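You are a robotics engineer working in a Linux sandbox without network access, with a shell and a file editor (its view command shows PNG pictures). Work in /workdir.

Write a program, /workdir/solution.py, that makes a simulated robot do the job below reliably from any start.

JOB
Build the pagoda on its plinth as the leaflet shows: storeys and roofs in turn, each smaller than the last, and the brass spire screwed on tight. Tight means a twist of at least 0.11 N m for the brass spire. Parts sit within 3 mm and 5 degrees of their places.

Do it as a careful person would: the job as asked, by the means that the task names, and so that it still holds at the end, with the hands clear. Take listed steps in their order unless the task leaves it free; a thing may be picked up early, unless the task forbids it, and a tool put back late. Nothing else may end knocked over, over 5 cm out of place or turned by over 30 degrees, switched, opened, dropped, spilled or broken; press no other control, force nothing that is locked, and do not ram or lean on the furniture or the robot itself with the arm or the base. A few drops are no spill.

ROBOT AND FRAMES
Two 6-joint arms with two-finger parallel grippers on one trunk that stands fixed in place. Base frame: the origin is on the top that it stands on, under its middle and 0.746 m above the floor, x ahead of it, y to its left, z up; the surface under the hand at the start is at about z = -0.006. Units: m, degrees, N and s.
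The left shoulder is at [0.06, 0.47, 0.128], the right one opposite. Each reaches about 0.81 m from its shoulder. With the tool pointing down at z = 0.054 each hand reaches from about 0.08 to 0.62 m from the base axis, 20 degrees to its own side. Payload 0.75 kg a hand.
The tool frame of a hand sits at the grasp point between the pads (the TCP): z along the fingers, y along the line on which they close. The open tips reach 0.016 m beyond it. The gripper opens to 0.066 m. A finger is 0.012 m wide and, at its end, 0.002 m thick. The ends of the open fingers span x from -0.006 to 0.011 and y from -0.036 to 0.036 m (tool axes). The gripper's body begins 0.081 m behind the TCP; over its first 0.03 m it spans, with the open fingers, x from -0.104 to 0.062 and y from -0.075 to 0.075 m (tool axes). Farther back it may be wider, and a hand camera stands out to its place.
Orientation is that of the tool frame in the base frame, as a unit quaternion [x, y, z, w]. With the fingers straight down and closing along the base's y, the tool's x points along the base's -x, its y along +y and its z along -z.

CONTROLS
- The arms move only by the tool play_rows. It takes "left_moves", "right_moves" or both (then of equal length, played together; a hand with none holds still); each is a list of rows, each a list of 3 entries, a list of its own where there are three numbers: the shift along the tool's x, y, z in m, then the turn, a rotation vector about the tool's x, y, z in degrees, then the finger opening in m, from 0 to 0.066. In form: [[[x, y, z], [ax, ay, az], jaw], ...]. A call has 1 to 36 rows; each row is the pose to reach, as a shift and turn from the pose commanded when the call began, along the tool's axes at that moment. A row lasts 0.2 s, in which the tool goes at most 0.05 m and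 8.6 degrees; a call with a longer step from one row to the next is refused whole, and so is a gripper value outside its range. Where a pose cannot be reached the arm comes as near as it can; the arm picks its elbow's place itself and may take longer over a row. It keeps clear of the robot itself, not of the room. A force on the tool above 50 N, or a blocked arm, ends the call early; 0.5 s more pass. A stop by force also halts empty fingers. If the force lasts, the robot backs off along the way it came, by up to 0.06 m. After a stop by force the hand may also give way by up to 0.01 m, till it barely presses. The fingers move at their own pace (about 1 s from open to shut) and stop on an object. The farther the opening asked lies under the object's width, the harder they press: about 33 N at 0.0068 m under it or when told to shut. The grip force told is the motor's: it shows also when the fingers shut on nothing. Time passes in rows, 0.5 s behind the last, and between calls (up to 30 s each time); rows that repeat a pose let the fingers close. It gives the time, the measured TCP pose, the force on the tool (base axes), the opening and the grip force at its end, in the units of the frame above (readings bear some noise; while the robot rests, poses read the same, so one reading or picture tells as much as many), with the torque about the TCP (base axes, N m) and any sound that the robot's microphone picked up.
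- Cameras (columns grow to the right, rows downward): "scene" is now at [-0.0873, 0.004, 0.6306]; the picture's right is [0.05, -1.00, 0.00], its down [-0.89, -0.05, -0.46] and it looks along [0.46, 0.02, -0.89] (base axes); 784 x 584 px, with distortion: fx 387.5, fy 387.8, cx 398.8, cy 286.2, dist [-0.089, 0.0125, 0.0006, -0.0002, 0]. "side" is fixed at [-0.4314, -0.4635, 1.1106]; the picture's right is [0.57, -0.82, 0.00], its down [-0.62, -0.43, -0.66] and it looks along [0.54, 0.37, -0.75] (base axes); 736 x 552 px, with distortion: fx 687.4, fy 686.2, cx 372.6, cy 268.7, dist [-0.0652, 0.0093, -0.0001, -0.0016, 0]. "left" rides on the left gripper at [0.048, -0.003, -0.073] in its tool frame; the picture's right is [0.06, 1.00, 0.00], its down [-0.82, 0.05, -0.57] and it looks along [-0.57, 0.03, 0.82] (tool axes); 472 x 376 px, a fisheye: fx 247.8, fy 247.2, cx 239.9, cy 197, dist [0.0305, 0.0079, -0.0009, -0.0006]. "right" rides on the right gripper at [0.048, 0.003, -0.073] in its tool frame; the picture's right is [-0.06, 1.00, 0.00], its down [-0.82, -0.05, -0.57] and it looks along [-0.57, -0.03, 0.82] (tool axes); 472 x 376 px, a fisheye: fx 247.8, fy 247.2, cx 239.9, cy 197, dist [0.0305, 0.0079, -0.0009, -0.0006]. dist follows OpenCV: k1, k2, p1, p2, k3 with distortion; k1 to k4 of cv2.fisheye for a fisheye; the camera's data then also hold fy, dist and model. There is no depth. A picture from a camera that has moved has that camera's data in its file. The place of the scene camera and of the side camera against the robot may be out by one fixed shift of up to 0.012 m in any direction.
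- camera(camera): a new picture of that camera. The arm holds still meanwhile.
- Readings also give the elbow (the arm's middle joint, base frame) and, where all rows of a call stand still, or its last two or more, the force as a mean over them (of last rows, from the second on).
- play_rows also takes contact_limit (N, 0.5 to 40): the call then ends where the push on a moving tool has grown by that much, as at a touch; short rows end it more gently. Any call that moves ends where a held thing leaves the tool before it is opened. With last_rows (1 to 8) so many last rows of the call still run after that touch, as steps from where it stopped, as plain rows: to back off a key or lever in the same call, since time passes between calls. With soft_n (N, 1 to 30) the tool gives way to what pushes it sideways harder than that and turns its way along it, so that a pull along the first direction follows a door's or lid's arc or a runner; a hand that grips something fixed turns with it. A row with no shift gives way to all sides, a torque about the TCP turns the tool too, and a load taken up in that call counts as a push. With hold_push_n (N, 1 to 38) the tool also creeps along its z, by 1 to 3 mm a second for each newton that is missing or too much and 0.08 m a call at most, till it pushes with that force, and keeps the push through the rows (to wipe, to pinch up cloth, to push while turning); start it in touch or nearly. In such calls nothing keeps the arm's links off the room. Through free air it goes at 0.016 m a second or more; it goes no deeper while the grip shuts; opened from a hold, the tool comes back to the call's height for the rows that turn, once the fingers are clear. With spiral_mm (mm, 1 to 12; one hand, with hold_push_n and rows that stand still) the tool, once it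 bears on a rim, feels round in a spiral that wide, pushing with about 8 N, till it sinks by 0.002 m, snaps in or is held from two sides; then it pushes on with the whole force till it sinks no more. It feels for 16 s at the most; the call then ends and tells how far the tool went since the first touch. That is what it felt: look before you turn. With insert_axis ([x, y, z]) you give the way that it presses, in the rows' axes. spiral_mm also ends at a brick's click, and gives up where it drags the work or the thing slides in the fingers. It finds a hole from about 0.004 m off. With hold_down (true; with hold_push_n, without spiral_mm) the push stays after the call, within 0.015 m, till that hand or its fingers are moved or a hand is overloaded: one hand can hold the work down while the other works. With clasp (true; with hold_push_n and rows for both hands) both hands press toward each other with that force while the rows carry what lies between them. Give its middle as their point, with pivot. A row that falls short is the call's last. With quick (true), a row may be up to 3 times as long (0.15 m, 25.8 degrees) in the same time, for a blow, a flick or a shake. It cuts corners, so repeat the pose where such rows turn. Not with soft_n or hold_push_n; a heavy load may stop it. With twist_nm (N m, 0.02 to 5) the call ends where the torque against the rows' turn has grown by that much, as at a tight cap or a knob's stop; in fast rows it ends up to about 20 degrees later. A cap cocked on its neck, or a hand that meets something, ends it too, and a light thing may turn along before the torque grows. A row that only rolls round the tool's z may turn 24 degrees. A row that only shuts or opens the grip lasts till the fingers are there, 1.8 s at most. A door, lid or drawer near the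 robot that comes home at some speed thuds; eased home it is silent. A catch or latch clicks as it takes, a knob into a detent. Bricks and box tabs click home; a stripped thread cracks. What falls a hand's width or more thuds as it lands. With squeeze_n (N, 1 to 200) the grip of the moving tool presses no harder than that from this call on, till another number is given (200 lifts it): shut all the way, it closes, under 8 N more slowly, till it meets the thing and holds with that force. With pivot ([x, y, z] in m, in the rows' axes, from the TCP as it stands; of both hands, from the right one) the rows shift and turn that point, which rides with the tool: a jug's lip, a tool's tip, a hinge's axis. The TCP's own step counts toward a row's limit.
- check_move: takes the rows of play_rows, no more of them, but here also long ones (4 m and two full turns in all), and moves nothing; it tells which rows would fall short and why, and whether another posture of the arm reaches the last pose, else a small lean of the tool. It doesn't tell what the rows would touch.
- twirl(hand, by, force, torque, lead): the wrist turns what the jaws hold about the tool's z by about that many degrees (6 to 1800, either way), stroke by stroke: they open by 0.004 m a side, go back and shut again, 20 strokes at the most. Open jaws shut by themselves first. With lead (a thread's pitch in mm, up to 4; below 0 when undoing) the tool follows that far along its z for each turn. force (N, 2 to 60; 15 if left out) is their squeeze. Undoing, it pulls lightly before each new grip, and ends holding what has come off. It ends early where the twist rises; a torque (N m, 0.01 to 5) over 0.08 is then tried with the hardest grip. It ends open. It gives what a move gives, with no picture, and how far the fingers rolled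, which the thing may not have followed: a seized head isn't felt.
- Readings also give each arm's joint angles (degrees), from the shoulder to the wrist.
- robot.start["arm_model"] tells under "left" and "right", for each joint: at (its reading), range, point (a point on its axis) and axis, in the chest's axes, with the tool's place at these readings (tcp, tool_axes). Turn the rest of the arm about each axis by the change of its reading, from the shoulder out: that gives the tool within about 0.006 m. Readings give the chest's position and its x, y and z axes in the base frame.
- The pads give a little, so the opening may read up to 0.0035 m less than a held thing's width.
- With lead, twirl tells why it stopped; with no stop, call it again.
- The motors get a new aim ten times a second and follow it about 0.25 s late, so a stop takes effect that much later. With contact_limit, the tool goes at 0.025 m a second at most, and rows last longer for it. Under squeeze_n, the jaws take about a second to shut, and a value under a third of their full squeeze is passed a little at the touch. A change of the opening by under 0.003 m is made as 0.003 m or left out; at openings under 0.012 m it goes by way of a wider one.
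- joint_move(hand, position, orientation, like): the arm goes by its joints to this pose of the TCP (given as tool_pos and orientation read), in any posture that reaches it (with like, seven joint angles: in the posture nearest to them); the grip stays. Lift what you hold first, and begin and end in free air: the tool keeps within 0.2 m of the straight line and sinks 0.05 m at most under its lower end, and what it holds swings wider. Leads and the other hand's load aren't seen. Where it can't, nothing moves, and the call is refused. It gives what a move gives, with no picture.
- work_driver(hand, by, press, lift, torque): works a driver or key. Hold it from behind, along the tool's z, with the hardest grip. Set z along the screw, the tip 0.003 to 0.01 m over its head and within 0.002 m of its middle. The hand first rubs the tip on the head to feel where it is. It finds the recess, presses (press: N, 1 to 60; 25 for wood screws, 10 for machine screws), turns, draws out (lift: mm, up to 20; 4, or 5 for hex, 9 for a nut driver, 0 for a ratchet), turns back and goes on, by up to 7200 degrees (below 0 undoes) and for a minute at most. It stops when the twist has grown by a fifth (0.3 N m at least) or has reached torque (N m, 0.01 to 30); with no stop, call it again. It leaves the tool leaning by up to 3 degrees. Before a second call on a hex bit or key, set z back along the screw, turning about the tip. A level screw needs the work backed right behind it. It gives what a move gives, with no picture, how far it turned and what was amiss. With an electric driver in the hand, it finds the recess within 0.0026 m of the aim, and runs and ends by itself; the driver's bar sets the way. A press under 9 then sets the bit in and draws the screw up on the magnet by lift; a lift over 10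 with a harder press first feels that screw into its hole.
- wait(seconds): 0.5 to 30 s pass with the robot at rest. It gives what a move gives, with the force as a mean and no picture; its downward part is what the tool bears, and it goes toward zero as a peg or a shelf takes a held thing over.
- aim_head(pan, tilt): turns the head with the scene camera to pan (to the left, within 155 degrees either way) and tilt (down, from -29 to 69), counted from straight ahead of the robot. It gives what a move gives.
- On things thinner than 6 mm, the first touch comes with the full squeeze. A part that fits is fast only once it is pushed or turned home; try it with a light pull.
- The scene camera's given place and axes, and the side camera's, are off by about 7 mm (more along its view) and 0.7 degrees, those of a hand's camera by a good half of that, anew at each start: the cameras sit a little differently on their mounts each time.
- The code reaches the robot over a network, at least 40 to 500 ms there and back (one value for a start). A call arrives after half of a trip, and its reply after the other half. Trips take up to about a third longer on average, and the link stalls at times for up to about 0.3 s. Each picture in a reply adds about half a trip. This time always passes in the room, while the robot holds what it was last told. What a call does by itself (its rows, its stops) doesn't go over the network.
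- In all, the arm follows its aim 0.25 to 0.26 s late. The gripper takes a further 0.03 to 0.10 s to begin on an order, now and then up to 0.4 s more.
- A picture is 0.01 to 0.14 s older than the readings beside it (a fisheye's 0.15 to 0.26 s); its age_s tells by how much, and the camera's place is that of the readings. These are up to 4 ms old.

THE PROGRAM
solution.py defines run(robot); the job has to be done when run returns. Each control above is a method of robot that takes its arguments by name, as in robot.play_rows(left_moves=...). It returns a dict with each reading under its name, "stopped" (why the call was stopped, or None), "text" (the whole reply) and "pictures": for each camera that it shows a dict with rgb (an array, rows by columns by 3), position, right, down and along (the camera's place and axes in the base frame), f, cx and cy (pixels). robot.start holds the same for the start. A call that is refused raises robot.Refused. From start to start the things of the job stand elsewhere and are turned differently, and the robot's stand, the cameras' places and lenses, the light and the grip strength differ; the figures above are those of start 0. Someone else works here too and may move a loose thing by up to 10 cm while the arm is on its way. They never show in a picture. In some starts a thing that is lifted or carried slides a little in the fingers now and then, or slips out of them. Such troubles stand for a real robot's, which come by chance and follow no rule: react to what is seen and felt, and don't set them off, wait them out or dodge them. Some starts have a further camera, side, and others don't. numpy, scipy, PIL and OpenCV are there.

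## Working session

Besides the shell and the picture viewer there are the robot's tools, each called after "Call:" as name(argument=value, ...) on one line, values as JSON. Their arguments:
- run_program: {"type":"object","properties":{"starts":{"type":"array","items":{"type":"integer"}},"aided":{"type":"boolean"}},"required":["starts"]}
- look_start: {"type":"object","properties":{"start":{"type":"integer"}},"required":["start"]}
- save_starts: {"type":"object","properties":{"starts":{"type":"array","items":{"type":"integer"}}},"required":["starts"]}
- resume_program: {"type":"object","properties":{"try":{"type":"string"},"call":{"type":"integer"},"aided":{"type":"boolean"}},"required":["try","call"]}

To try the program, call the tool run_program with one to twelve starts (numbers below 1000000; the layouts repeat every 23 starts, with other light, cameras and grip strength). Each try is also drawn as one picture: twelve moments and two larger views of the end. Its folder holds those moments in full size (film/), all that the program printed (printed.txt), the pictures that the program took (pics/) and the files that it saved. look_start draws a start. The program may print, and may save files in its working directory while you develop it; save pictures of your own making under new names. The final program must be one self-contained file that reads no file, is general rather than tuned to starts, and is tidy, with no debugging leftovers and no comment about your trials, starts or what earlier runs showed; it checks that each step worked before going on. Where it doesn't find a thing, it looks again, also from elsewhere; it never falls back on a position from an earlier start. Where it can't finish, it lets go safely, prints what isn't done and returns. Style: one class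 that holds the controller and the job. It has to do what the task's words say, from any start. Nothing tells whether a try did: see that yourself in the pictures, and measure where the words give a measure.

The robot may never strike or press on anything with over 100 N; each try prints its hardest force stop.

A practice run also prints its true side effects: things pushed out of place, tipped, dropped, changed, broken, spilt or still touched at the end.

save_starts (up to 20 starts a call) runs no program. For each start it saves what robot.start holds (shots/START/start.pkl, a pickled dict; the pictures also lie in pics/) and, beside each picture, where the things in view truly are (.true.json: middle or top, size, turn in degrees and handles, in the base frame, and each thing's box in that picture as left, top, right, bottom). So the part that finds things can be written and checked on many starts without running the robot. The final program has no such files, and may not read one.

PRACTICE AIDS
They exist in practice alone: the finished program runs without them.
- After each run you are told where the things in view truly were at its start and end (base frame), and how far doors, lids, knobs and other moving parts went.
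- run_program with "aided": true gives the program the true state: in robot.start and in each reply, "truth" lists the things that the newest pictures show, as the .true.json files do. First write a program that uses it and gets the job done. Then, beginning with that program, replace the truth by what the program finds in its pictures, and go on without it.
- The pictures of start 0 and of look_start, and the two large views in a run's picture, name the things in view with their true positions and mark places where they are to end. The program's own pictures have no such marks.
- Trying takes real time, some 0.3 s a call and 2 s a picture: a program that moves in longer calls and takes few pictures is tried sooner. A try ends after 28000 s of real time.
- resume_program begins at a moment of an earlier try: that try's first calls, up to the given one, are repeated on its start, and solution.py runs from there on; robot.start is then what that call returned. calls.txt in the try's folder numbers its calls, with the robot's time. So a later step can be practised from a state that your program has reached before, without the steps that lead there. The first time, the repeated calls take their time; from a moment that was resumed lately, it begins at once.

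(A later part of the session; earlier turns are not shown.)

```bash
cd /workdir && cat src/x0.py src/dev.py && cat lib.py ed.py mont.py t15.py
```

```text
import pickle
np.set_printoptions(suppress=True,linewidth=200,precision=2)
NAMES=['pagoda plinth']+[n+' pagoda '+k for n in ('largest','second largest','second smallest','smallest') for k in ('storey','roof')]+['brass spire']
def truepose(t):
    if 'spire' in t['name']: return pose(t['centre'])@turn('z',t['yaw'])@turn('y',t['tilt'])@pose((0,0,-.0275))
    return pose([*t['centre'][:2],t['foot_top_z'][0]])@turn('z',t['yaw'])
def toolof(r,h): return pose(r[h+'_tool_pos'],Rotation.from_quat(r[h+'_orientation']).as_matrix())
def show(T):
    x=untwist(T); return np.r_[x[:3]*1e3,np.degrees(x[3:])]
I4=np.eye(4)

import time, traceback, os
from PIL import Image
DEV=SimpleNamespace(calls=0,views=[],truth={},n=0,b=None,log=[])
class Counting:
    def __init__(s,r): s.r=r;s.start=r.start;s.Refused=r.Refused
    def __getattr__(s,name):
        def call(**kw):
            r=getattr(s.r,name)(**kw);DEV.calls+=1
            for t in r.get('truth') or (): DEV.truth[t['name']]=t
            if 'time' in r: DEV.t=r['time']
            if name!='camera':
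                DEV.log.append((DEV.calls,name,kw,{k:v for k,v in r.items() if k not in('pictures','truth')}))
                if r['stopped'] or 'sound' in r: print('   !',DEV.calls,name,(r['stopped'] or '')[:70],r.get('sound'))
            return r
        return call
def flush():
    for v in DEV.views:
        sc=2 if v.fisheye else 1.5
        im=cv2.resize((255*(v.rgb/255.)**.7).astype(np.uint8),None,fx=sc,fy=sc,interpolation=cv2.INTER_CUBIC)
        e=cv2.resize(v.hidden.astype(np.uint8),im.shape[1::-1]);im[(e>0)&(cv2.erode(e,np.ones((3,3)))==0)]=(0,0,255)
        for i,(o,s) in enumerate(v.marks):
            for u,w in o: cv2.circle(im,(int(round((u+.5)*sc-.5)),int(round((w+.5)*sc-.5))),1,[(0,255,0),(0,255,255),(255,0,255)][i%3],-1)
        cv2.putText(im,v.tag+' '+' '.join('%.2f'%s for o,s in v.marks[:5]),(5,20),0,.7,(255,255,0),2)
        Image.fromarray(im).save('v%s.jpg'%v.tag,quality=85)
    DEV.views=[]
DEV.depth=0
def marking(fn):
    def g(view,*a,**k):
        DEV.depth+=1
        try: f=fn(view,*a,**k)
        finally: DEV.depth-=1
        if DEV.depth==0 and hasattr(view,'marks'):
            for x in (f.values() if isinstance(f,dict) else [f]):
                if x.rim is not None: view.marks.append((project(view,carry(x.pose,x.rim.points)),x.score))
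        return f
    return g
fit,search,find_parts=marking(fit),marking(search),marking(find_parts)
def wrap(name,after=None,before=None):
    fn=getattr(Builder,name,None)
    if fn is None: return
    def g(s,*a,**k):
        if before: before(s,*a,**k)
        r=fn(s,*a,**k)
        if after: after(s,r,*a,**k)
        return r
    setattr(Builder,name,g)
def a_look(s,v,cam):
    flush();v.marks=[];v.tag='%03d%s'%(DEV.calls,cam[0]);DEV.views.append(v)
    DEV.log.append((DEV.calls,'look',cam,snapshot(s),dict(DEV.truth)))
def snapshot(s):
    import copy
    return copy.deepcopy({k:v for k,v in vars(s).items() if k not in('robot','floor','reply')})
def say(*a): print(DEV.calls,*a,flush=True)
def tru(k): return truepose(DEV.truth[NAMES[k]]) if NAMES[k] in DEV.truth else None
def rel(k):
    if tru(k) is None or tru(k-1) is None: return ''
    return 'true %s tilt %s'%(show(quartered(inv(tru(k-1)@pose((0,0,PARTS[k-1].rise)))@tru(k),I4))[[0,1,2,5]].round(1),DEV.truth[NAMES[k]]['tilt']) if k<9 else 'true %s yaw %s tilt %s roof %s %s plinth %s'%(((np.array(DEV.truth[NAMES[9]]['centre'])-tru(8)[:3,3]-(0,0,.0555))*1e3).round(),DEV.truth[NAMES[9]]['yaw'],DEV.truth[NAMES[9]]['tilt'],DEV.truth[NAMES[8]]['yaw'],DEV.truth[NAMES[8]]['tilt'],DEV.truth[NAMES[0]]['yaw'])
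def scores(): return ' '.join('%.2f'%m[1] for m in DEV.views[-1].marks) if DEV.views else ''
wrap('look',a_look)
wrap('survey',lambda s,r,n:say('survey',sorted(s.places),(s.places[0][:3,3]*1e3).round(),DEV.truth.get(NAMES[0],{}).get('centre'),DEV.truth.get(NAMES[0],{}).get('yaw')))
wrap('locate',lambda s,r,h,k,first,*a:say(' locate',h,k,'moved %.1f'%(r*1e3),scores(),'trim',np.degrees(s.trim[h]).round(1) if first else ''))
wrap('check_hold',lambda s,r,h:VERBOSE and say(' hold',scores(),show(turn('y',180)@quartered(s.held[h].pose,turn('y',180))).round(1),'gap',s.gap[h]))
wrap('sight',lambda s,r,h,v,g,guess,*a,**k:say(' tower',h,'%.2f'%r.score,show(inv(guess)@v.pose@r.pose).round(1),np.degrees(s.trim[h]).round(1)) if g[0][0] is PARTS[0].shape else 0)
wrap('offset',lambda s,r,h,*a,**k:say(' offset',scores(),show(quartered(r,I4)).round(1),rel(s.held[h].k),s.reply[h+'_wrist_force']))
wrap('pick',before=lambda s,h,k,hold,*a,**kw:say('pick',h,k,'pitch %.0f'%np.degrees(np.arccos(-hold[2,2])),np.degrees(solve(h,s.places[k]@hold)).round(),'t',DEV.t))
wrap('put_down',before=lambda s,h,spot,*a,**k:say('put',h,spot[:3,3]))
wrap('spire_offset',lambda s,r,h,*a,**k:say(' spire',scores(),(r[:3,3]*1e3).round(1),np.degrees(r[:2,2]).round(1),rel(9),s.reply[h+'_wrist_force'],s.reply[h+'_moment']))
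wrap('stance',lambda s,r,*a:say('stance',a,r))
def yaws(): return [round((DEV.truth[NAMES[k]]['yaw']-DEV.truth[NAMES[0]]['yaw']+45)%90-45) for k in range(1,9) if NAMES[k] in DEV.truth]
wrap('see_top',lambda s,r,h,*a:say(' top',scores(),'h %.1f'%(r*1e3),(s.seat[:3,3]*1e3).round(1),'%.1f'%heading(s.seat),rel(9),'t',DEV.t))
wrap('swivel',lambda s,r,h,yaw,push,*a,**k:say('  swivel %.1f'%s.clasp.yaw,push,((carry(s.tool(h),(0,0,.0105))-carry(s.clasp.axis@spire_grip(0,s.clasp.pitch),(0,0,.0105)))*1e3).round(1),'M %.2f'%(-np.array(s.reply[h+'_moment'])@s.tool(h)[:3,2]),s.reply[h+'_wrist_force'],s.gap[h]) if VERBOSE or abs(s.reply[h+'_moment'][2])>.13 else 0)
wrap('inspect',lambda s,r:say('inspect',scores(),np.array([heading(T) for T in s.stack[1:9]]).round(1),yaws(),rel(9)))
wrap('lower',lambda s,r,h,*a,**k:say(' lower',r,s.reply[h+'_wrist_force']))
wrap('place',lambda s,r,*a:say(' placed',rel(len(s.stack)-1)))
wrap('approach',lambda s,r,h,goal,point=(0,0,.016),*a,**k:say('  approach',((carry(s.tool(h),point)-carry(goal,point))*1e3).round(1)) if VERBOSE else 0)
wrap('shift',lambda s,r,h,step,**k:say('  shift %.1f of %.1f'%(r*1e3,np.linalg.norm(step)*1e3)) if VERBOSE else 0)
def checkpoint(s,*a,**k):
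    pickle.dump(({k:v for k,v in vars(s).items() if k!='robot'},DEV.calls),open('state%d.pkl'%DEV.calls,'wb'))
for n in ('add','crown','mount_spire','screw','straighten','inspect'): wrap(n,before=checkpoint)
def run(robot):
    for t in robot.start.get('truth') or (): DEV.truth[t['name']]=t
    DEV.t=0
    b=Builder(Counting(robot))
    try:
        if RESUME:
            st,DEV.calls=pickle.load(open(RESUME,'rb'));vars(b).update(st);Builder.calibrate=lambda s:None
        MAIN(b)
    except SystemExit: checkpoint(b)
    except Exception: traceback.print_exc(file=__import__('sys').stdout)
    finally:
        flush();pickle.dump(DEV.log,open('log.pkl','wb'));say('end',DEV.t)
VERBOSE=False;RESUME=None;MAIN=lambda b:b.build()
import os
os.environ['OPENBLAS_NUM_THREADS']='1'
for _f in ['v0','v1','v2','v3','k0','k1','CLASS','x0']:
    exec(compile(''.join(open(f).read() for f in sorted(__import__('glob').glob('/workdir/src/'+('c?' if _f=='CLASS' else _f)+'.py'))),_f,'exec'))
import glob,json,sys,time
from PIL import Image
def truth(s):
    th={}
    for f in glob.glob(f'/workdir/shots/{s}/pics/*.true.json'):
        for t in json.load(open(f))['things']: th[t['name']]=t
    return th
def startof(s): return pickle.load(open(f'/workdir/shots/{s}/start.pkl','rb'))
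def loadpic(path):
    d=json.load(open(path.replace('.png','.json')));d['rgb']=np.array(Image.open(path).convert('RGB'));return d
def draw(v,os,scale=2,gam=.7):
    im=cv2.resize((255*(v.rgb/255.)**gam).astype(np.uint8),None,fx=scale,fy=scale,interpolation=cv2.INTER_CUBIC)
    for i,o in enumerate(os):
        for u,w in o: cv2.circle(im,(int(round((u+.5)*scale-.5)),int(round((w+.5)*scale-.5))),int(scale>2.5),[(0,255,0),(0,255,255),(255,0,255)][i%3],-1)
    return im
def looks(run):
    L=[e for e in pickle.load(open(f'/workdir/runs/{run}/log.pkl','rb')) if e[1]=='look']
    F=[f for f in sorted(glob.glob(f'/workdir/runs/{run}/pics/*.png'),key=lambda f:int(os.path.basename(f).split('_')[0])) if not os.path.basename(f).startswith('000')][-len(L):]
    out={}
    for e,f in zip(L,F):
        assert e[2] in f,(e[:3],f)
        out[e[0]]=SimpleNamespace(cam=e[2],state=e[3],truth=e[4],file=f)
    return out
def revive(l):
    import copy
    b=Builder.__new__(Builder);vars(b).update(copy.deepcopy(l.state))
    b.robot=SimpleNamespace(camera=lambda camera:{'pictures':{camera:loadpic(l.file)}})
    return b,b.look(l.cam)
def sub(f,a,b,n=1):
    f='/workdir/src/'+f+'.py';s=open(f).read();assert a in s,(f,a);open(f,'w').write(s.replace(a,b,n))
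def between(f,a,b,new):
    f='/workdir/src/'+f+'.py';s=open(f).read();i=s.index(a);j=s.index(b,i+1) if b else len(s);open(f,'w').write(s[:i]+new+s[j:])
import sys
from PIL import Image, ImageDraw
def mont(files,out,cols=3,scale=1.0,crop=None):
    ims=[Image.open(f).convert('RGB') for f in files]
    if crop: ims=[i.crop(crop) for i in ims]
    ims=[i.resize((int(i.width*scale),int(i.height*scale)),Image.LANCZOS) for i in ims]
    w=max(i.width for i in ims);h=max(i.height for i in ims)
    rows=(len(ims)+cols-1)//cols
    M=Image.new('RGB',(w*cols,h*rows))
    for k,i in enumerate(ims):
        ImageDraw.Draw(i).text((3,3),files[k].split('/')[-1],fill=(0,255,0))
        M.paste(i,((k%cols)*w,(k//cols)*h))
    M.save(out,quality=92)
if __name__=='__main__':
    mont(sys.argv[4:],sys.argv[1],int(sys.argv[2]),float(sys.argv[3]))
from lib import *
ims=[]
for run,n,box in (('026_start4',27,(155,0,375,150)),('026_start15',25,(115,20,335,170)),('026_start1',27,(145,0,365,150))):
    l=looks(run)[n];ims.append(Image.open(l.file).crop(box).resize((880,600),Image.BICUBIC))
l=looks('026_start4')[27];b,v=revive(l)
f=b.sight('left',v,b.tower(),b.level(1),.035,spread(.004,.004,.6,1.5))
ims.append(Image.fromarray(draw(v,[project(v,carry(f.pose,f.rim.points))],4,1)).crop((620,0,1500,600)))
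W=Image.new('RGB',(1760,1200));[W.paste(i,(880*(k%2),600*(k//2))) for k,i in enumerate(ims)];W.save('pics/m.jpg',quality=92)
off,st=edge_candidates(v,f.rim,3);ag=(st*np.exp(-.5*(off/.8)**2)).max(1)
for e in np.unique(f.rim.edge):
    m=f.rim.edge==e;print(e,m.sum(),(f.rim.points[m].mean(0)*1e3).round(),f.rim.stuff[:,m][:,0],'w %.1f'%f.rim.weight[m].sum(),'ag %.2f st %.2f off %.1f'%(ag[m].mean(),st[m,0].mean(),np.median(off[m,0])))
```

```bash
cd /workdir && ls runs && ls runs/026_start15 | head -30 && cat runs/026_start15/printed.txt | cut -c1-220 | head -150; du -sh runs; df -h . | tail -1
```

```text
003_start0
004_start0
005_start0
006_start0
007_start0
008_start0
009_start0
010_start0
011_start0
012_start0
013_start0
014_start0
015_start0
016_start0
017_start0
018_start0
019_start0
020_start0
021_start0
022_start0
023_start0
024_start0
025_start0
026_start1
026_start15
026_start21
026_start4
calls.txt
film
film.png
log.pkl
pics
printed.txt
solution.py
state117.pkl
state14.pkl
state147.pkl
state183.pkl
state215.pkl
state247.pkl
state283.pkl
state303.pkl
state324.pkl
state338.pkl
state45.pkl
state85.pkl
v004l.jpg
v006l.jpg
v010r.jpg
v012r.jpg
v014s.jpg
v015s.jpg
v017r.jpg
v019r.jpg
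v023r.jpg
v025l.jpg
v027r.jpg
15 survey [0, 1, 2, 3, 4, 5, 6, 7, 8, 9] [303.   6.  -6.] [0.299, 0.005, 0.02] -21.0
15 pick right 1 pitch 10 [ 60.   0. 133.  -6.  38.  27.] t 14.4
17  locate right 1 moved 3.8 0.73 trim [-0.8  0.1  0.4  3.2 -1.3 -0.6]
19  locate right 1 moved 0.8 0.79 trim 
25  tower left 0.51 [-0.4 -0.9  0.2  0.2 -0.   0.1] [-0.3 -0.1  0.2  1.1  0.   0.8]
28  offset 0.65 0.45 [-4.3 -2.9 38.3  0.9 -0.6  0. ] true [ 5.3 -5.5 36.   0. ] tilt 1 [-1.8, -6.3, -1.7]
35  offset 0.63 0.39 [-0.6  0.6 13.7 -0.3  0.2 -0.1] true [ 1.3 -0.6 12.   0. ] tilt 0 [1.1, -0.1, 0.8]
41  lower True [-0.1, 0.9, 8.7]
42  offset 0.63 0.41 [ 0.7  1.1  0.9 -0.6 -0.   0.1] true [0. 0. 0. 0.] tilt 0 [-0.1, 0.9, 8.7]
45  placed true [0. 0. 0. 0.] tilt 0
48 survey [0, 2, 3, 4, 5, 6, 7, 8, 9] [305.   6.  -6.] [0.3, 0.005, 0.02] -21.0
48 pick left 2 pitch 10 [-16.  10. 118.  -8.  44.  38.] t 68.6
50  locate left 2 moved 4.1 0.72 trim [ 0.1  0.1  0.3  0.3 -0.9  2.1]
52  locate left 2 moved 0.3 0.72 trim 
59  tower right 0.74 [ 1.7  0.9  0.1 -0.4  0.6  0. ] [-1.6 -0.1  0.3  4.1 -1.2 -2. ]
62  offset 0.64 0.72 [ 2.8  2.7 32.5  1.  -0.7 -0.6] true [-2.4  3.4 31.  -1. ] tilt 1 [-1.9, 6.1, -3.3]
65  offset 0.65 0.68 [-0.9 -1.1 15.1  0.2  0.1  0. ] true [ 0.9  0.4 13.   0. ] tilt 1 [0.2, 0.0, 0.6]
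72  offset 0.66 0.68 [-2.   0.5 15.3  0.1 -0.1 -0.4] true [-0.9 -0.4 13.  -1. ] tilt 1 [-0.5, 0.5, 0.3]
75  offset 0.65 0.69 [ 0.1  0.2 13.7  0.  -0.3 -0. ] true [-0.7  1.9 11.   0. ] tilt 1 [0.3, -1.0, -0.7]
81  lower True [-0.3, -1.5, 13.8]
82  offset 0.62 0.56 [-1.2 -0.4  0.5  1.1 -0.5 -0.1] true [-0.9 -0.4  0.   0. ] tilt 0 [-0.3, -1.5, 13.8]
85  placed true [-0.9 -0.4  0.   0. ] tilt 0
89 survey [0, 3, 4, 5, 6, 7, 8, 9] [304.  10.  -6.] [0.301, 0.008, 0.02] -21.0
89 pick left 3 pitch 10 [-63. -24. 157. -13.  43.  69.] t 132.9
91  locate left 3 moved 1.4 0.63 trim [ 0.2  0.1  0.5  0.1 -1.1  2.5]
94  locate left 3 moved 0.9 0.68 trim 
100  tower right 0.66 [ 2.2 -0.   0.5 -0.2  0.2 -0.1] [-1.6 -0.2  0.4  4.1 -1.1 -2.1]
103  offset 0.80 0.67 [ 2.6  2.2 37.  -0.2  0.   0.3] true [-2.4  3.4 36.  -0. ] tilt 0 [-1.5, 5.5, -1.8]
107  offset 0.78 0.64 [-0.2 -0.8 14.2 -0.2 -0.1 -0.2] true [ 0.9  0.4 13.  -1. ] tilt 0 [0.2, -0.3, 1.0]
113  lower True [-0.4, -1.9, 12.4]
114  offset 0.78 0.62 [-0.3 -0.1  0.7 -0.2  0.1  0.1] true [-0.4  0.9  0.  -0. ] tilt 0 [-0.4, -1.9, 12.4]
117  placed true [-0.4  0.9  0.  -0. ] tilt 0
120 survey [0, 4, 5, 6, 7, 8, 9] [304.   8.  -6.] [0.301, 0.007, 0.02] -21.0
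120 pick right 4 pitch 10 [ 42.  15. 110.  -1.  45.   6.] t 185.6
122  locate right 4 moved 2.3 0.76 trim [-1.7 -0.1  0.5  4.3 -1.2 -2.3]
125  locate right 4 moved 1.0 0.76 trim 
131  tower left 0.57 [ 0.  -0.7  0.6  0.  -0.1  0.1] [ 0.2  0.1  0.5  0.1 -1.1  2.5]
134  offset 0.53 0.54 [-6.   1.2 35.7  0.4  0.8 -0.5] true [ 0.9  5.8 35.   0. ] tilt 0 [-3.3, -6.6, -4.2]
137  offset 0.56 0.51 [-0.  -0.2 13.5  0.6  0.1  0.1] true [ 0.  0. 13.  0.] tilt 0 [2.6, 6.6, 1.2]
143  lower True [3.3, 5.8, 3.1]
144  offset 0.57 0.47 [ 0.4  0.   0.6  0.5 -0.5  0.1] true [0. 0. 0. 0.] tilt 1 [3.3, 5.8, 3.1]
147  placed true [ 0.4 -0.9  0.   0. ] tilt 0
150 survey [0, 5, 6, 7, 8, 9] [304.   8.  -6.] [0.301, 0.007, 0.02] -21.0
150 pick right 5 pitch 10 [ 80.  12. 117.   8.  43. -37.] t 231.7
152  locate right 5 moved 2.1 0.77 trim [-1.7 -0.2  0.6  4.4 -1.3 -2.3]
156  locate right 5 moved 0.6 0.82 trim 
162  tower left 0.56 [ 0.5 -0.9  0.6  0.1  0.1 -0.3] [ 0.2  0.1  0.5  0.1 -1.2  2.5]
165  offset 0.65 0.56 [-7.  -1.3 36.8  0.4 -0.5  0.4] true [-1.7  6.9 36.   1. ] tilt 0 [-3.6, -6.6, -3.6]
168  offset 0.59 0.57 [ 1.1  0.5 15.5 -0.1 -0.6  0.1] true [ 0.4 -0.9 15.   0. ] tilt 0 [3.2, 6.5, 1.6]
173  offset 0.59 0.56 [-0.6  0.2 14.2 -0.   0.   0. ] true [ 0.  0. 13.  0.] tilt 1 [4.0, 8.7, 1.2]
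179  lower True [3.2, 5.7, 5.4]
180  offset 0.59 0.53 [ 0.4  0.4  0.1  0.2 -0.7  0.3] true [0.9 0.4 0.  0. ] tilt 0 [3.2, 5.7, 5.4]
183  placed true [0.9 0.4 0.  0. ] tilt 0
186 survey [0, 6, 7, 8, 9] [304.   8.  -6.] [0.301, 0.007, 0.02] -21.0
186 pick left 6 pitch 20 [-36.  22. 100. -24.  51.  79.] t 288.1
188  locate left 6 moved 1.9 0.64 trim [ 0.2  0.1  0.5  0.1 -1.2  2.5]
193  locate left 6 moved 0.2 0.59 trim 
199  tower right 0.66 [ 3.2  0.7  0.3 -0.5  0.4 -0.8] [-1.8 -0.3  0.7  4.5 -1.3 -2.3]
202  offset 0.64 0.64 [ 0.8  3.5 37.1  0.7 -0.1  0.1] true [-3.  2. 36. -0.] tilt 0 [-2.7, 5.6, -4.0]
205  offset 0.70 0.69 [-0.6 -0.1 15.1 -0.2  0.  -0.2] true [-0.  0. 14. -0.] tilt 1 [2.1, -5.8, 0.1]
211  lower True [1.5, -5.5, 3.4]
212  offset 0.70 0.74 [-0.   0.1  0.6 -0.3  0.6 -0.4] true [-0.  0. -1. -0.] tilt 1 [1.5, -5.5, 3.4]
215  placed true [-0.  0.  0. -0.] tilt 0
218 survey [0, 7, 8, 9] [304.   9.  -6.] [0.301, 0.007, 0.02] -21.0
218 pick left 7 pitch 20 [-73.  28.  93. -23.  63. 104.] t 340.9
221  locate left 7 moved 1.2 0.65 trim [ 0.2  0.2  0.5  0.  -1.2  2.6]
224  locate left 7 moved 0.9 0.73 trim 
230  tower right 0.67 [ 2.1  0.8  0.5 -0.2  0.1 -0.8] [-1.8 -0.3  0.8  4.6 -1.3 -2.3]
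234  offset 0.61 0.69 [ 4.6  4.1 36.9 -1.  -0.2  0.4] true [ 2.9  3.4 37.   2. ] tilt 0 [-3.2, 5.0, -3.3]
237  offset 0.58 0.67 [ 0.4  0.2 14.  -0.3  0.6 -0.2] true [-0.9 -0.4 14.   1. ] tilt 1 [2.6, -4.7, 1.5]
243  lower True [0.6, -4.0, 8.0]
244  offset 0.57 0.64 [ 2.5  0.3 -0.9 -0.1 -0.2 -0.5] true [ 0.9  0.4  1.  -0. ] tilt 0 [0.6, -4.0, 8.0]
247  placed true [ 0.  0.  0. -0.] tilt 0
250 survey [0, 8, 9] [304.  10.  -6.] [0.301, 0.008, 0.02] -21.0
250 pick right 8 pitch 30 [ 97.  -9. 149. -29.  61. 142.] t 395.7
252  locate right 8 moved 2.9 0.67 trim [-1.7 -0.5  1.   4.5 -1.6 -2. ]
254  locate right 8 moved 1.4 0.57 trim 
260  tower left 0.54 [-2.8 -0.2 -0.4 -0.1 -0.5  0.1] [ 0.2  0.1  0.6 -0.  -1.2  2.6]
263  offset 0.46 0.52 [-6.4 -5.8 25.8 -0.4 -3.5 -2.1] true [-4.3  8.  23.  -1. ] tilt 4 [-1.7, -5.0, -2.6]
266  offset 0.48 0.52 [ 1.2  0.9 17.4  0.3 -0.2 -0.4] true [ 0.9  0.4 14.   0. ] tilt 1 [2.8, 6.8, 2.2]
270  offset 0.47 0.52 [ 1.1  1.8 14.1 -0.1  0.9  0. ] true [ 1.9  0.7 12.   1. ] tilt 0 [2.8, 6.3, 1.9]
273  offset 0.53 0.53 [-0.8 -1.  14.5 -0.2 -0.3  1.3] true [-1.1  2.8 13.   1. ] tilt 1 [2.1, 6.6, 2.2]
279  lower True [1.4, 6.1, 6.2]
280  offset 0.54 0.51 [-1.2 -0.6  0.5 -0.2  0.1  0.9] true [-0.4  0.9 -1.   1. ] tilt 1 [1.4, 6.1, 6.2]
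283  placed true [0. 0. 0. 1.] tilt 0
286 survey [0, 9] [303.  10.  -6.] [0.301, 0.008, 0.02] -21.0
286 stance ('left', 0.035) (np.float64(-62.16237377564507), 20, 60)
286 pick right 9 pitch 68 [134.   6. 136. -44.  53. -50.] t 450.7
289  locate right 9 moved 8.0 0.69 trim [-1.7 -0.5  1.   4.5 -1.6 -2. ]
292  locate right 9 moved 3.4 0.72 trim 
296 put right [ 0.01 -0.17 -0.  ]
301  lower True [-1.8, -7.0, 17.0]
306 survey [0, 9] [303.  10.  -6.] [0.301, 0.008, 0.02] -21.0
306 stance ('left', 0.035) (np.float64(-62.154234415531775), 20, 60)
306 pick left 9 pitch 20 [-91.  52.  47. -11.  63.  32.] t 487.4
309  locate left 9 moved 21.6 0.70 trim [ 0.2  0.1  0.6 -0.  -1.2  2.6]
315  locate left 9 moved 5.8 0.72 trim 
319  locate left 9 moved 0.4 0.71 trim 
325  tower left 0.55 [-1.7 -2.2  0.7  0.2 -0.1 -0.4] [ 0.2  0.   0.6  0.  -1.2  2.5]
326  spire 0.78 0.55 [ 0.8  3.6 22. ] [-3.1 -3.4] true [-2.  1. 23.] yaw -44.0 tilt 2 roof -21.0 0 plinth -21.0 [3.4, -7.1, 2.3] [0.05, 0.01, -0.06]
328  spire 0.79 0.54 [-0.7 -0.7 13.9] [-0. -0.] true [ 0.  1. 15.] yaw -44.0 tilt 3 roof -21.0 0 plinth -21.0 [3.4, -6.6, 2.7] [0.11, -0.02, 0.0]
331  spire 0.80 0.54 [-0.5 -0.1 13.5] [-0.  -0.1] true [ 0.  1. 14.] yaw -44.0 tilt 2 roof -21.0 0 plinth -21.0 [2.6, -5.7, 2.6] [0.07, 0.05, 0.05]
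336  lower True [1.8, -4.3, 4.6]
337  spire 0.79 0.45 [0.8 0.9 7.1] [ 0.1 -0.2] true [0. 1. 7.] yaw -43.0 tilt 2 roof -21.0 2 plinth -21.0 [1.8, -4.3, 4.6] [0.14, 0.05, 0.06]
338 stance ('left', 0.012) (np.float64(-62.154234415531775), 20, 60)
339  top 0.53 0.70 h 6.2 [304.3   7.8 257.4] 68.0 true [0. 0. 6.] yaw -44.0 tilt 0 roof -22.0 0 plinth -21.0 t 540.4
341  top 0.54 0.78 h 5.7 [304.6   7.5 257.9] 68.3 true [0. 0. 6.] yaw -44.0 tilt 0 roof -22.0 0 plinth -21.0 t 542.7
349  top 0.53 0.76 h 5.4 [305.5   7.2 258.1] 67.8 true [0. 0. 5.] yaw -164.0 tilt 0 roof -22.0 0 plinth -21.0 t 559.3
360  top 0.55 0.76 h 5.0 [306.2   7.5 258. ] 66.8 true [0. 0. 5.] yaw 77.0 tilt 0 roof -23.0 0 plinth -21.0 t 581.6
368  top 0.59 0.77 h 4.7 [306.4   7.9 258.2] 65.9 true [0. 0. 5.] yaw -45.0 tilt 0 roof -24.0 0 plinth -21.0 t 597.6
377  top 0.57 0.75 h 4.4 [306.5   8.  257.8] 63.9 true [0. 0. 4.] yaw -164.0 tilt 0 roof -26.0 0 plinth -21.0 t 616.7
385  top 0.60 0.76 h 4.0 [306.2   8.8 258. ] 62.7 true [0. 0. 4.] yaw 77.0 tilt 0 roof -28.0 0 plinth -21.0 t 633.0
395  top 0.60 0.77 h 3.8 [307.6   7.7 257.9] 60.2 true [0. 0. 4.] yaw -47.0 tilt 0 roof -30.0 0 plinth -21.0 t 656.8
403  top 0.61 0.77 h 3.5 [307.5   7.5 257.9] 59.5 true [0. 0. 3.] yaw -167.0 tilt 0 roof -31.0 0 plinth -21.0 t 672.8
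412  top 0.62 0.76 h 3.1 [307.7   7.6 258.2] 59.0 true [0. 0. 3.] yaw 74.0 tilt 0 roof -31.0 0 plinth -21.0 t 691.0
420  top 0.60 0.76 h 2.9 [308.3   7.4 257.3] 58.4 true [0. 0. 3.] yaw -48.0 tilt 0 roof -32.0 0 plinth -21.0 t 707.9
428  top 0.61 0.76 h 2.5 [307.7   7.4 257.9] 57.1 true [0. 0. 2.] yaw -168.0 tilt 0 roof -33.0 0 plinth -21.0 t 724.8
437  top 0.61 0.77 h 2.4 [307.6   7.  257.8] 57.0 true [0. 0. 2.] yaw 74.0 tilt 0 roof -33.0 0 plinth -21.0 t 743.0
446  top 0.61 0.77 h 1.9 [307.1   7.4 257.7] 57.4 true [0. 0. 2.] yaw -46.0 tilt 0 roof -33.0 0 plinth -21.0 t 760.8
457  top 0.62 0.74 h 1.4 [307.4   7.9 257.7] 56.4 true [0. 0. 1.] yaw -166.0 tilt 0 roof -34.0 0 plinth -21.0 t 783.4
465  top 0.63 0.73 h 1.2 [307.3   8.4 257.6] 56.0 true [0. 0. 1.] yaw 75.0 tilt 0 roof -34.0 0 plinth -21.0 t 799.5
474  top 0.61 0.74 h 0.9 [307.    8.4 257.9] 57.7 true [0. 0. 1.] yaw -44.0 tilt 0 roof -32.0 0 plinth -21.0 t 817.7
486  top 0.61 0.74 h 0.5 [307.3   8.  257.9] 55.9 true [0. 0. 0.] yaw -163.0 tilt 0 roof -34.0 0 plinth -21.0 t 844.6
496  top 0.63 0.76 h 0.2 [307.6   7.8 257.7] 54.0 true [0. 0. 0.] yaw 77.0 tilt 0 roof -36.0 0 plinth -21.0 t 867.6
507  top 0.54 0.74 h -0.4 [307.3   7.7 257.8] 51.1 true [0. 0. 0.] yaw -44.0 tilt 0 roof -39.0 0 plinth -21.0 t 892.7
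511   swivel -55.9 8 [1.9 3.7 0.4] M 0.22 [1.5, -4.4, 7.8] 0.0221
512   swivel -57.9 8 [1.6 2.8 0.1] M 0.17 [2.1, -3.7, 8.8] 0.0218
513   swivel -59.9 8 [0.7 3.4 0.1] M 0.24 [-1.1, 1.4, 1.3] 0.0218
514   swivel -61.9 8 [0.1 2.3 0.1] M 0.14 [-2.6, 3.4, 0.3] 0.0218
515   swivel -88.7 8 [ 1.4 -2.5 -0.5] M 0.19 [-2.2, 4.0, 2.6] 0.0211
516   swivel -90.7 8 [ 1.4 -2.5 -0.5] M 0.20 [-1.2, 2.2, 4.3] 0.0211
517   swivel -92.7 8 [-0.  -0.8 -0.6] M 0.19 [-2.1, 2.1, 4.1] 0.0211
518   swivel -94.7 8 [-0.3 -0.4 -0.6] M 0.15 [-1.0, 2.2, 4.3] 0.0211
519   swivel -121.6 8 [ 0.3  0.5 -0.4] M 0.14 [-3.3, 4.7, 4.9] 0.0211
520   swivel -122.2 8 [ 0.3  0.5 -0.4] M 0.23 [-2.5, 3.8, 5.7] 0.0211
521   swivel -122.2 0 [ 0.8 -0.1 -0.2] M 0.14 [-4.6, 5.7, -1.2] 0.0211
524  top 0.59 0.73 h -0.3 [309.1   8.1 257.6] 65.6 true [0. 0. 0.] yaw -137.0 tilt 0 roof -115.0 0 plinth -94.0 t 928.2
531   swivel -55.9 8 [ 1.9  6.  -0.7] M 0.19 [1.3, -4.2, 8.1] 0.0221
532   swivel -57.9 8 [ 0.3  6.6 -0.4] M 0.15 [-2.0, 4.4, 0.7] 0.0221
533   swivel -84.7 8 [ 1.2 -0.9 -0.6] M 0.21 [-2.7, 3.6, 5.1] 0.0221
534   swivel -86.7 8 [ 1.  -1.3 -0.6] M 0.22 [0.4, 0.0, 6.2] 0.0221
535   swivel -88.7 8 [ 0.8 -0.8 -0.7] M 0.20 [0.4, -1.2, 7.6] 0.0218
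536   swivel -90.7 8 [ 0.7 -0.2 -0.8] M 0.19 [0.4, -0.4, 5.8] 0.0218
537   swivel -92.7 8 [-0.1  0.4 -0.8] M 0.17 [-1.5, 2.7, 4.3] 0.0218
538   swivel -94.7 8 [ 0.3 -0.5 -1.1] M 0.12 [0.8, -0.8, 7.9] 0.0216
539   swivel -121.6 8 [ 0.7  0.1 -0.8] M 0.18 [-3.3, 4.3, 2.9] 0.0214
540   swivel -122.2 8 [ 0.4  0.4 -0.9] M 0.19 [-2.7, 3.8, 4.6] 0.0214
544  top 0.62 0.74 h -0.3 [308.7   7.2 258.2] 56.8 true [0. 0. 0.] yaw 124.0 tilt 0 roof 147.0 0 plinth 171.0 t 969.6
548   swivel -55.9 8 [2.5 4.4 0.2] M 0.22 [2.3, -4.8, 8.1] 0.0218
549   swivel -57.9 8 [2.2 3.5 0.3] M 0.22 [1.6, -1.3, 5.9] 0.0218
903M	runs
/dev/vda        252G  2.4G   79G   3% /
```

```bash
cd /workdir && python3 t15.py; cat t3.py; for s in 1 4 21; do echo == $s; grep -E "offset|tower|Trying|!" runs/026_start$s/printed.txt | cut -c1-150 | head -24; done
```

```text
0 23 [ 65.   3. -28.] [4 0] w 15.3 ag 0.07 st 0.57 off 2.2
3 23 [ -3. -65. -28.] [4 0] w 15.3 ag 0.17 st 0.42 off -0.9
4 4 [ 65.  65. -20.] [4 0] w 8.0 ag 0.25 st 0.72 off 1.4
6 4 [-65. -65. -20.] [0 4] w 8.0 ag 0.12 st 0.39 off -0.5
7 3 [ 65. -65. -18.] [4 4] w 0.9 ag 0.03 st 0.22 off -1.2
8 24 [ 65.   0. -13.] [4 4] w 3.0 ag 0.18 st 0.65 off -1.2
9 4 [ 54.  65. -13.] [4 0] w 2.7 ag 0.41 st 0.74 off -0.9
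10 24 [-65.  -0. -13.] [4 0] w 16.0 ag 0.68 st 0.73 off 0.1
11 24 [ -0. -65. -13.] [4 4] w 2.4 ag 0.24 st 0.69 off -1.2
12 24 [ 47.  -0. -13.] [4 4] w 2.4 ag 0.09 st 0.37 off -2.5
15 24 [ -0. -48. -13.] [4 4] w 2.4 ag 0.36 st 0.71 off -0.9
16 4 [47. 47. -6.] [4 4] w 2.9 ag 0.15 st 0.85 off -0.3
18 4 [-48. -48.  -6.] [4 4] w 1.2 ag 0.14 st 0.79 off 2.1
19 4 [ 47. -48.  -6.] [4 4] w 1.2 ag 0.15 st 0.24 off 0.9
20 24 [47. -0.  0.] [4 4] w 2.4 ag 0.17 st 0.83 off -1.6
21 24 [-0. 48.  0.] [4 0] w 16.0 ag 0.61 st 0.80 off 0.4
22 24 [-48.   0.   0.] [4 0] w 16.0 ag 0.48 st 0.71 off -0.7
23 24 [ -0. -48.   0.] [4 4] w 2.4 ag 0.40 st 0.94 off -1.1
24 5 [ 8. -0.  0.] [5 4] w 9.1 ag 0.33 st 0.65 off -0.8
27 5 [-0. -8.  0.] [5 4] w 9.1 ag 0.66 st 0.69 off -0.1
28 3 [8. 8. 4.] [5 4] w 6.7 ag 0.08 st 0.52 off -1.6
30 3 [-8. -8.  4.] [4 5] w 6.7 ag 0.63 st 0.64 off -0.1
36 1 [7. 7. 9.] [5 4] w 2.9 ag 0.72 st 0.74 off -0.2
38 1 [-7. -7.  9.] [4 5] w 2.9 ag 0.04 st 0.63 off -1.9
41 4 [-0.  6. 10.] [5 4] w 8.0 ag 0.48 st 0.74 off -0.7
42 3 [-6. -0. 10.] [5 4] w 6.7 ag 0.75 st 0.75 off 0.0
from lib import *
for s in eval(sys.argv[1]):
    d=startof(s);th=truth(s);v=make_view(d['pictures']['scene']);t=time.time();o='%2d '%s
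    for h in SHOULDERS: v.hidden|=cover(v,(),*arm_balls(h,toolof(d,h)))
    L=find_leaflet(v,-.005)
    v.known=cover(v,FIXED+([L] if L else []))
    F=find_parts(v,range(10),(.25,0,-.005),.62)
    for k in range(10):
        if k not in F: o+='   ---    ';continue
        E=inv(truepose(th[NAMES[k]]))@v.pose@F[k].pose
        ok=np.linalg.norm(E[:3,3])<.04 and (k<9 or E[2,2]>.9)
        o+=' %s%2d/%3d/%2d'%(' ' if ok else '!',F[k].score*100,F[k].support,np.linalg.norm(E[:3,3])*1e3)
    if L and 'pagoda leaflet' in th:
        q=th['pagoda leaflet'];W=pose([*q['centre'][:2],-.005])@turn('z',q['yaw']+90)@pose((-.0965,0,0));o+=str(show(inv(W)@L.pose@pose((-.03,0,-.135)))[[0,1,5]].round())
    print(o,'%.1f'%(time.time()-t),flush=True)
== 1
27  tower left 0.62 [ 1.2 -0.   0.8  0.2  0.4 -0.6] [-0.9  0.1 -0.   3.1 -0.7  1.8]
30  offset 0.82 0.59 [ 3.4 -2.3 33.4  0.4 -0.4  4.1] true [ 2.   2.5 33.   2. ] tilt 0 [3.2, 1.7, 0.0]
33  offset 0.60 0.66 [-1.3  1.1 14.6 -0.5  1.5 -2.4] true [-1.3 -0.6 13.  -3. ] tilt 1 [0.1, 0.3, 0.0]
37  offset 0.69 0.63 [ 2.7 -1.3 14.   0.3 -2.   2.5] true [ 0.3  0.9 14.  -0. ] tilt 1 [-0.2, 0.4, 1.2]
39  offset 0.60 0.63 [-1.9  1.1 15.9 -0.4  1.8 -2.5] true [-1.3 -0.6 15.  -3. ] tilt 2 [0.2, 0.0, 0.5]
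42  offset 0.77 0.66 [ 2.7 -1.8 12.4  0.4 -1.9  3.1] true [ 0.3  0.9 13.  -0. ] tilt 0 [-0.5, -0.2, 1.8]
45  offset 0.61 0.66 [-1.9  2.1 15.4 -0.5  1.9 -2.7] true [-1.3 -0.6 14.  -3. ] tilt 2 [1.0, 0.1, 1.1]
50  offset 0.75 0.64 [ 2.7 -2.1 13.   0.3 -1.9  2.9] true [ 1.3  0.6 13.  -0. ] tilt 0 [1.1, 0.2, 1.0]
Trying again: cannot line the storey 1 up
Trying again: the right arm stopped short: out of reach
Trying again: the right arm stopped short: out of reach
Trying again: the right arm stopped short: out of reach
Trying again: the right arm stopped short: out of reach
Trying again: the right arm stopped short: out of reach
== 4
27  tower left 0.40 [-1.6  1.1 -1.9  0.3  0.1  0.9] [ 0.2 -0.7 -0.6  3.1  1.3  2.1]
31  offset 0.72 0.48 [-4.5  6.8 35.7  0.   0.3  0.6] true [ 7.7  5.1 33.  -0. ] tilt 1 [0.2, -7.6, -1.6]
34  offset 0.67 0.39 [-0.5  0.3 14.7 -0.2 -0.2 -0.7] true [ 1.4  1.4 11.  -0. ] tilt 0 [-1.1, 1.7, 0.3]
40  offset 0.68 0.38 [ 1.9 -1.8  2.9 -0.2 -0.7 -1.1] true [ 0.  0.  0. -0.] tilt 1 [-0.1, -4.3, 4.7]
63  tower right 0.73 [-0.9 -2.6  1.   0.1  0.1  0.4] [ 1.6 -0.3 -0.1 -3.4 -1.8 -0.9]
67  offset 0.63 0.72 [-1.2 -4.8 38.7  0.3 -0.  -1.3] true [ 4.3 -1.3 38.  -1. ] tilt 0 [0.2, -1.0, -0.6]
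74  offset 0.60 0.70 [ 1.1 -0.6 14.5  1.2  0.   0.3] true [ 0.7  0.7 13.  -0. ] tilt 0 [0.6, 0.5, 1.3]
77  offset 0.62 0.67 [ 0.1  0.6 14.2  0.1 -0.1 -0.5] true [-1.4 -0.  12.  -1. ] tilt 1 [0.0, -0.5, 0.4]
84  offset 0.64 0.62 [-1.3  0.2  0.5  0.1 -0.3 -0.7] true [-0. -0. -1. -0.] tilt 0 [-0.1, 0.7, 11.4]
103  tower right 0.65 [-0.9 -1.6  0.3  0.2 -0.2  0.3] [ 1.6 -0.1 -0.3 -3.5 -1.6 -0.9]
106  offset 0.76 0.66 [ 1.2 -0.6 35.6  0.6  0.3 -0.8] true [ 2.8  0.  34.  -2. ] tilt 1 [-0.8, 2.9, -1.4]
109  offset 0.76 0.62 [-0.1 -0.5 14.5  0.1 -0.1 -0.3] true [ 1.4  0.  13.  -1. ] tilt 0 [0.2, -0.2, 0.4]
116  offset 0.75 0.58 [-1.  -1.1  0.9 -0.3  0.1 -0.3] true [0. 0. 0. 0.] tilt 0 [-0.6, 2.3, 11.8]
137  tower right 0.69 [-0.5 -2.5  0.6  0.3 -0.2  0.2] [ 1.6  0.  -0.4 -3.4 -1.6 -1. ]
140  offset 0.52 0.66 [ 2.6 -3.2 35.3  0.7 -0.1 -1.1] true [ 3.  -4.1 33.  -1. ] tilt 1 [0.5, -3.4, 0.8]
145  offset 0.53 0.71 [ 0.1  1.3 14.4  0.  -0.2 -0.9] true [-0.7  0.7 13.  -1. ] tilt 0 [0.0, -0.3, 1.3]
149  offset 0.55 0.71 [-0.1  0.4 15.   0.3  0.5 -0.2] true [ 0.  0. 13. -0.] tilt 0 [0.0, -0.4, 1.1]
156  offset 0.52 0.66 [0.2 0.  0.3 0.3 0.6 0.6] true [ 0. -0.  0. -0.] tilt 1 [-0.8, 1.8, 10.3]
Trying again: the storey 3 is not where it was
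199  tower right 0.59 [-1.5 -3.4  0.9  0.3 -0.1  0. ] [ 1.7  0.1 -0.3 -3.3 -1.7 -1.2]
Trying again: no free way for the left arm
Trying again: the left arm stopped short: out of reach
Trying again: the left arm stopped short: out of reach
Trying again: the left arm stopped short: out of reach
== 21
```

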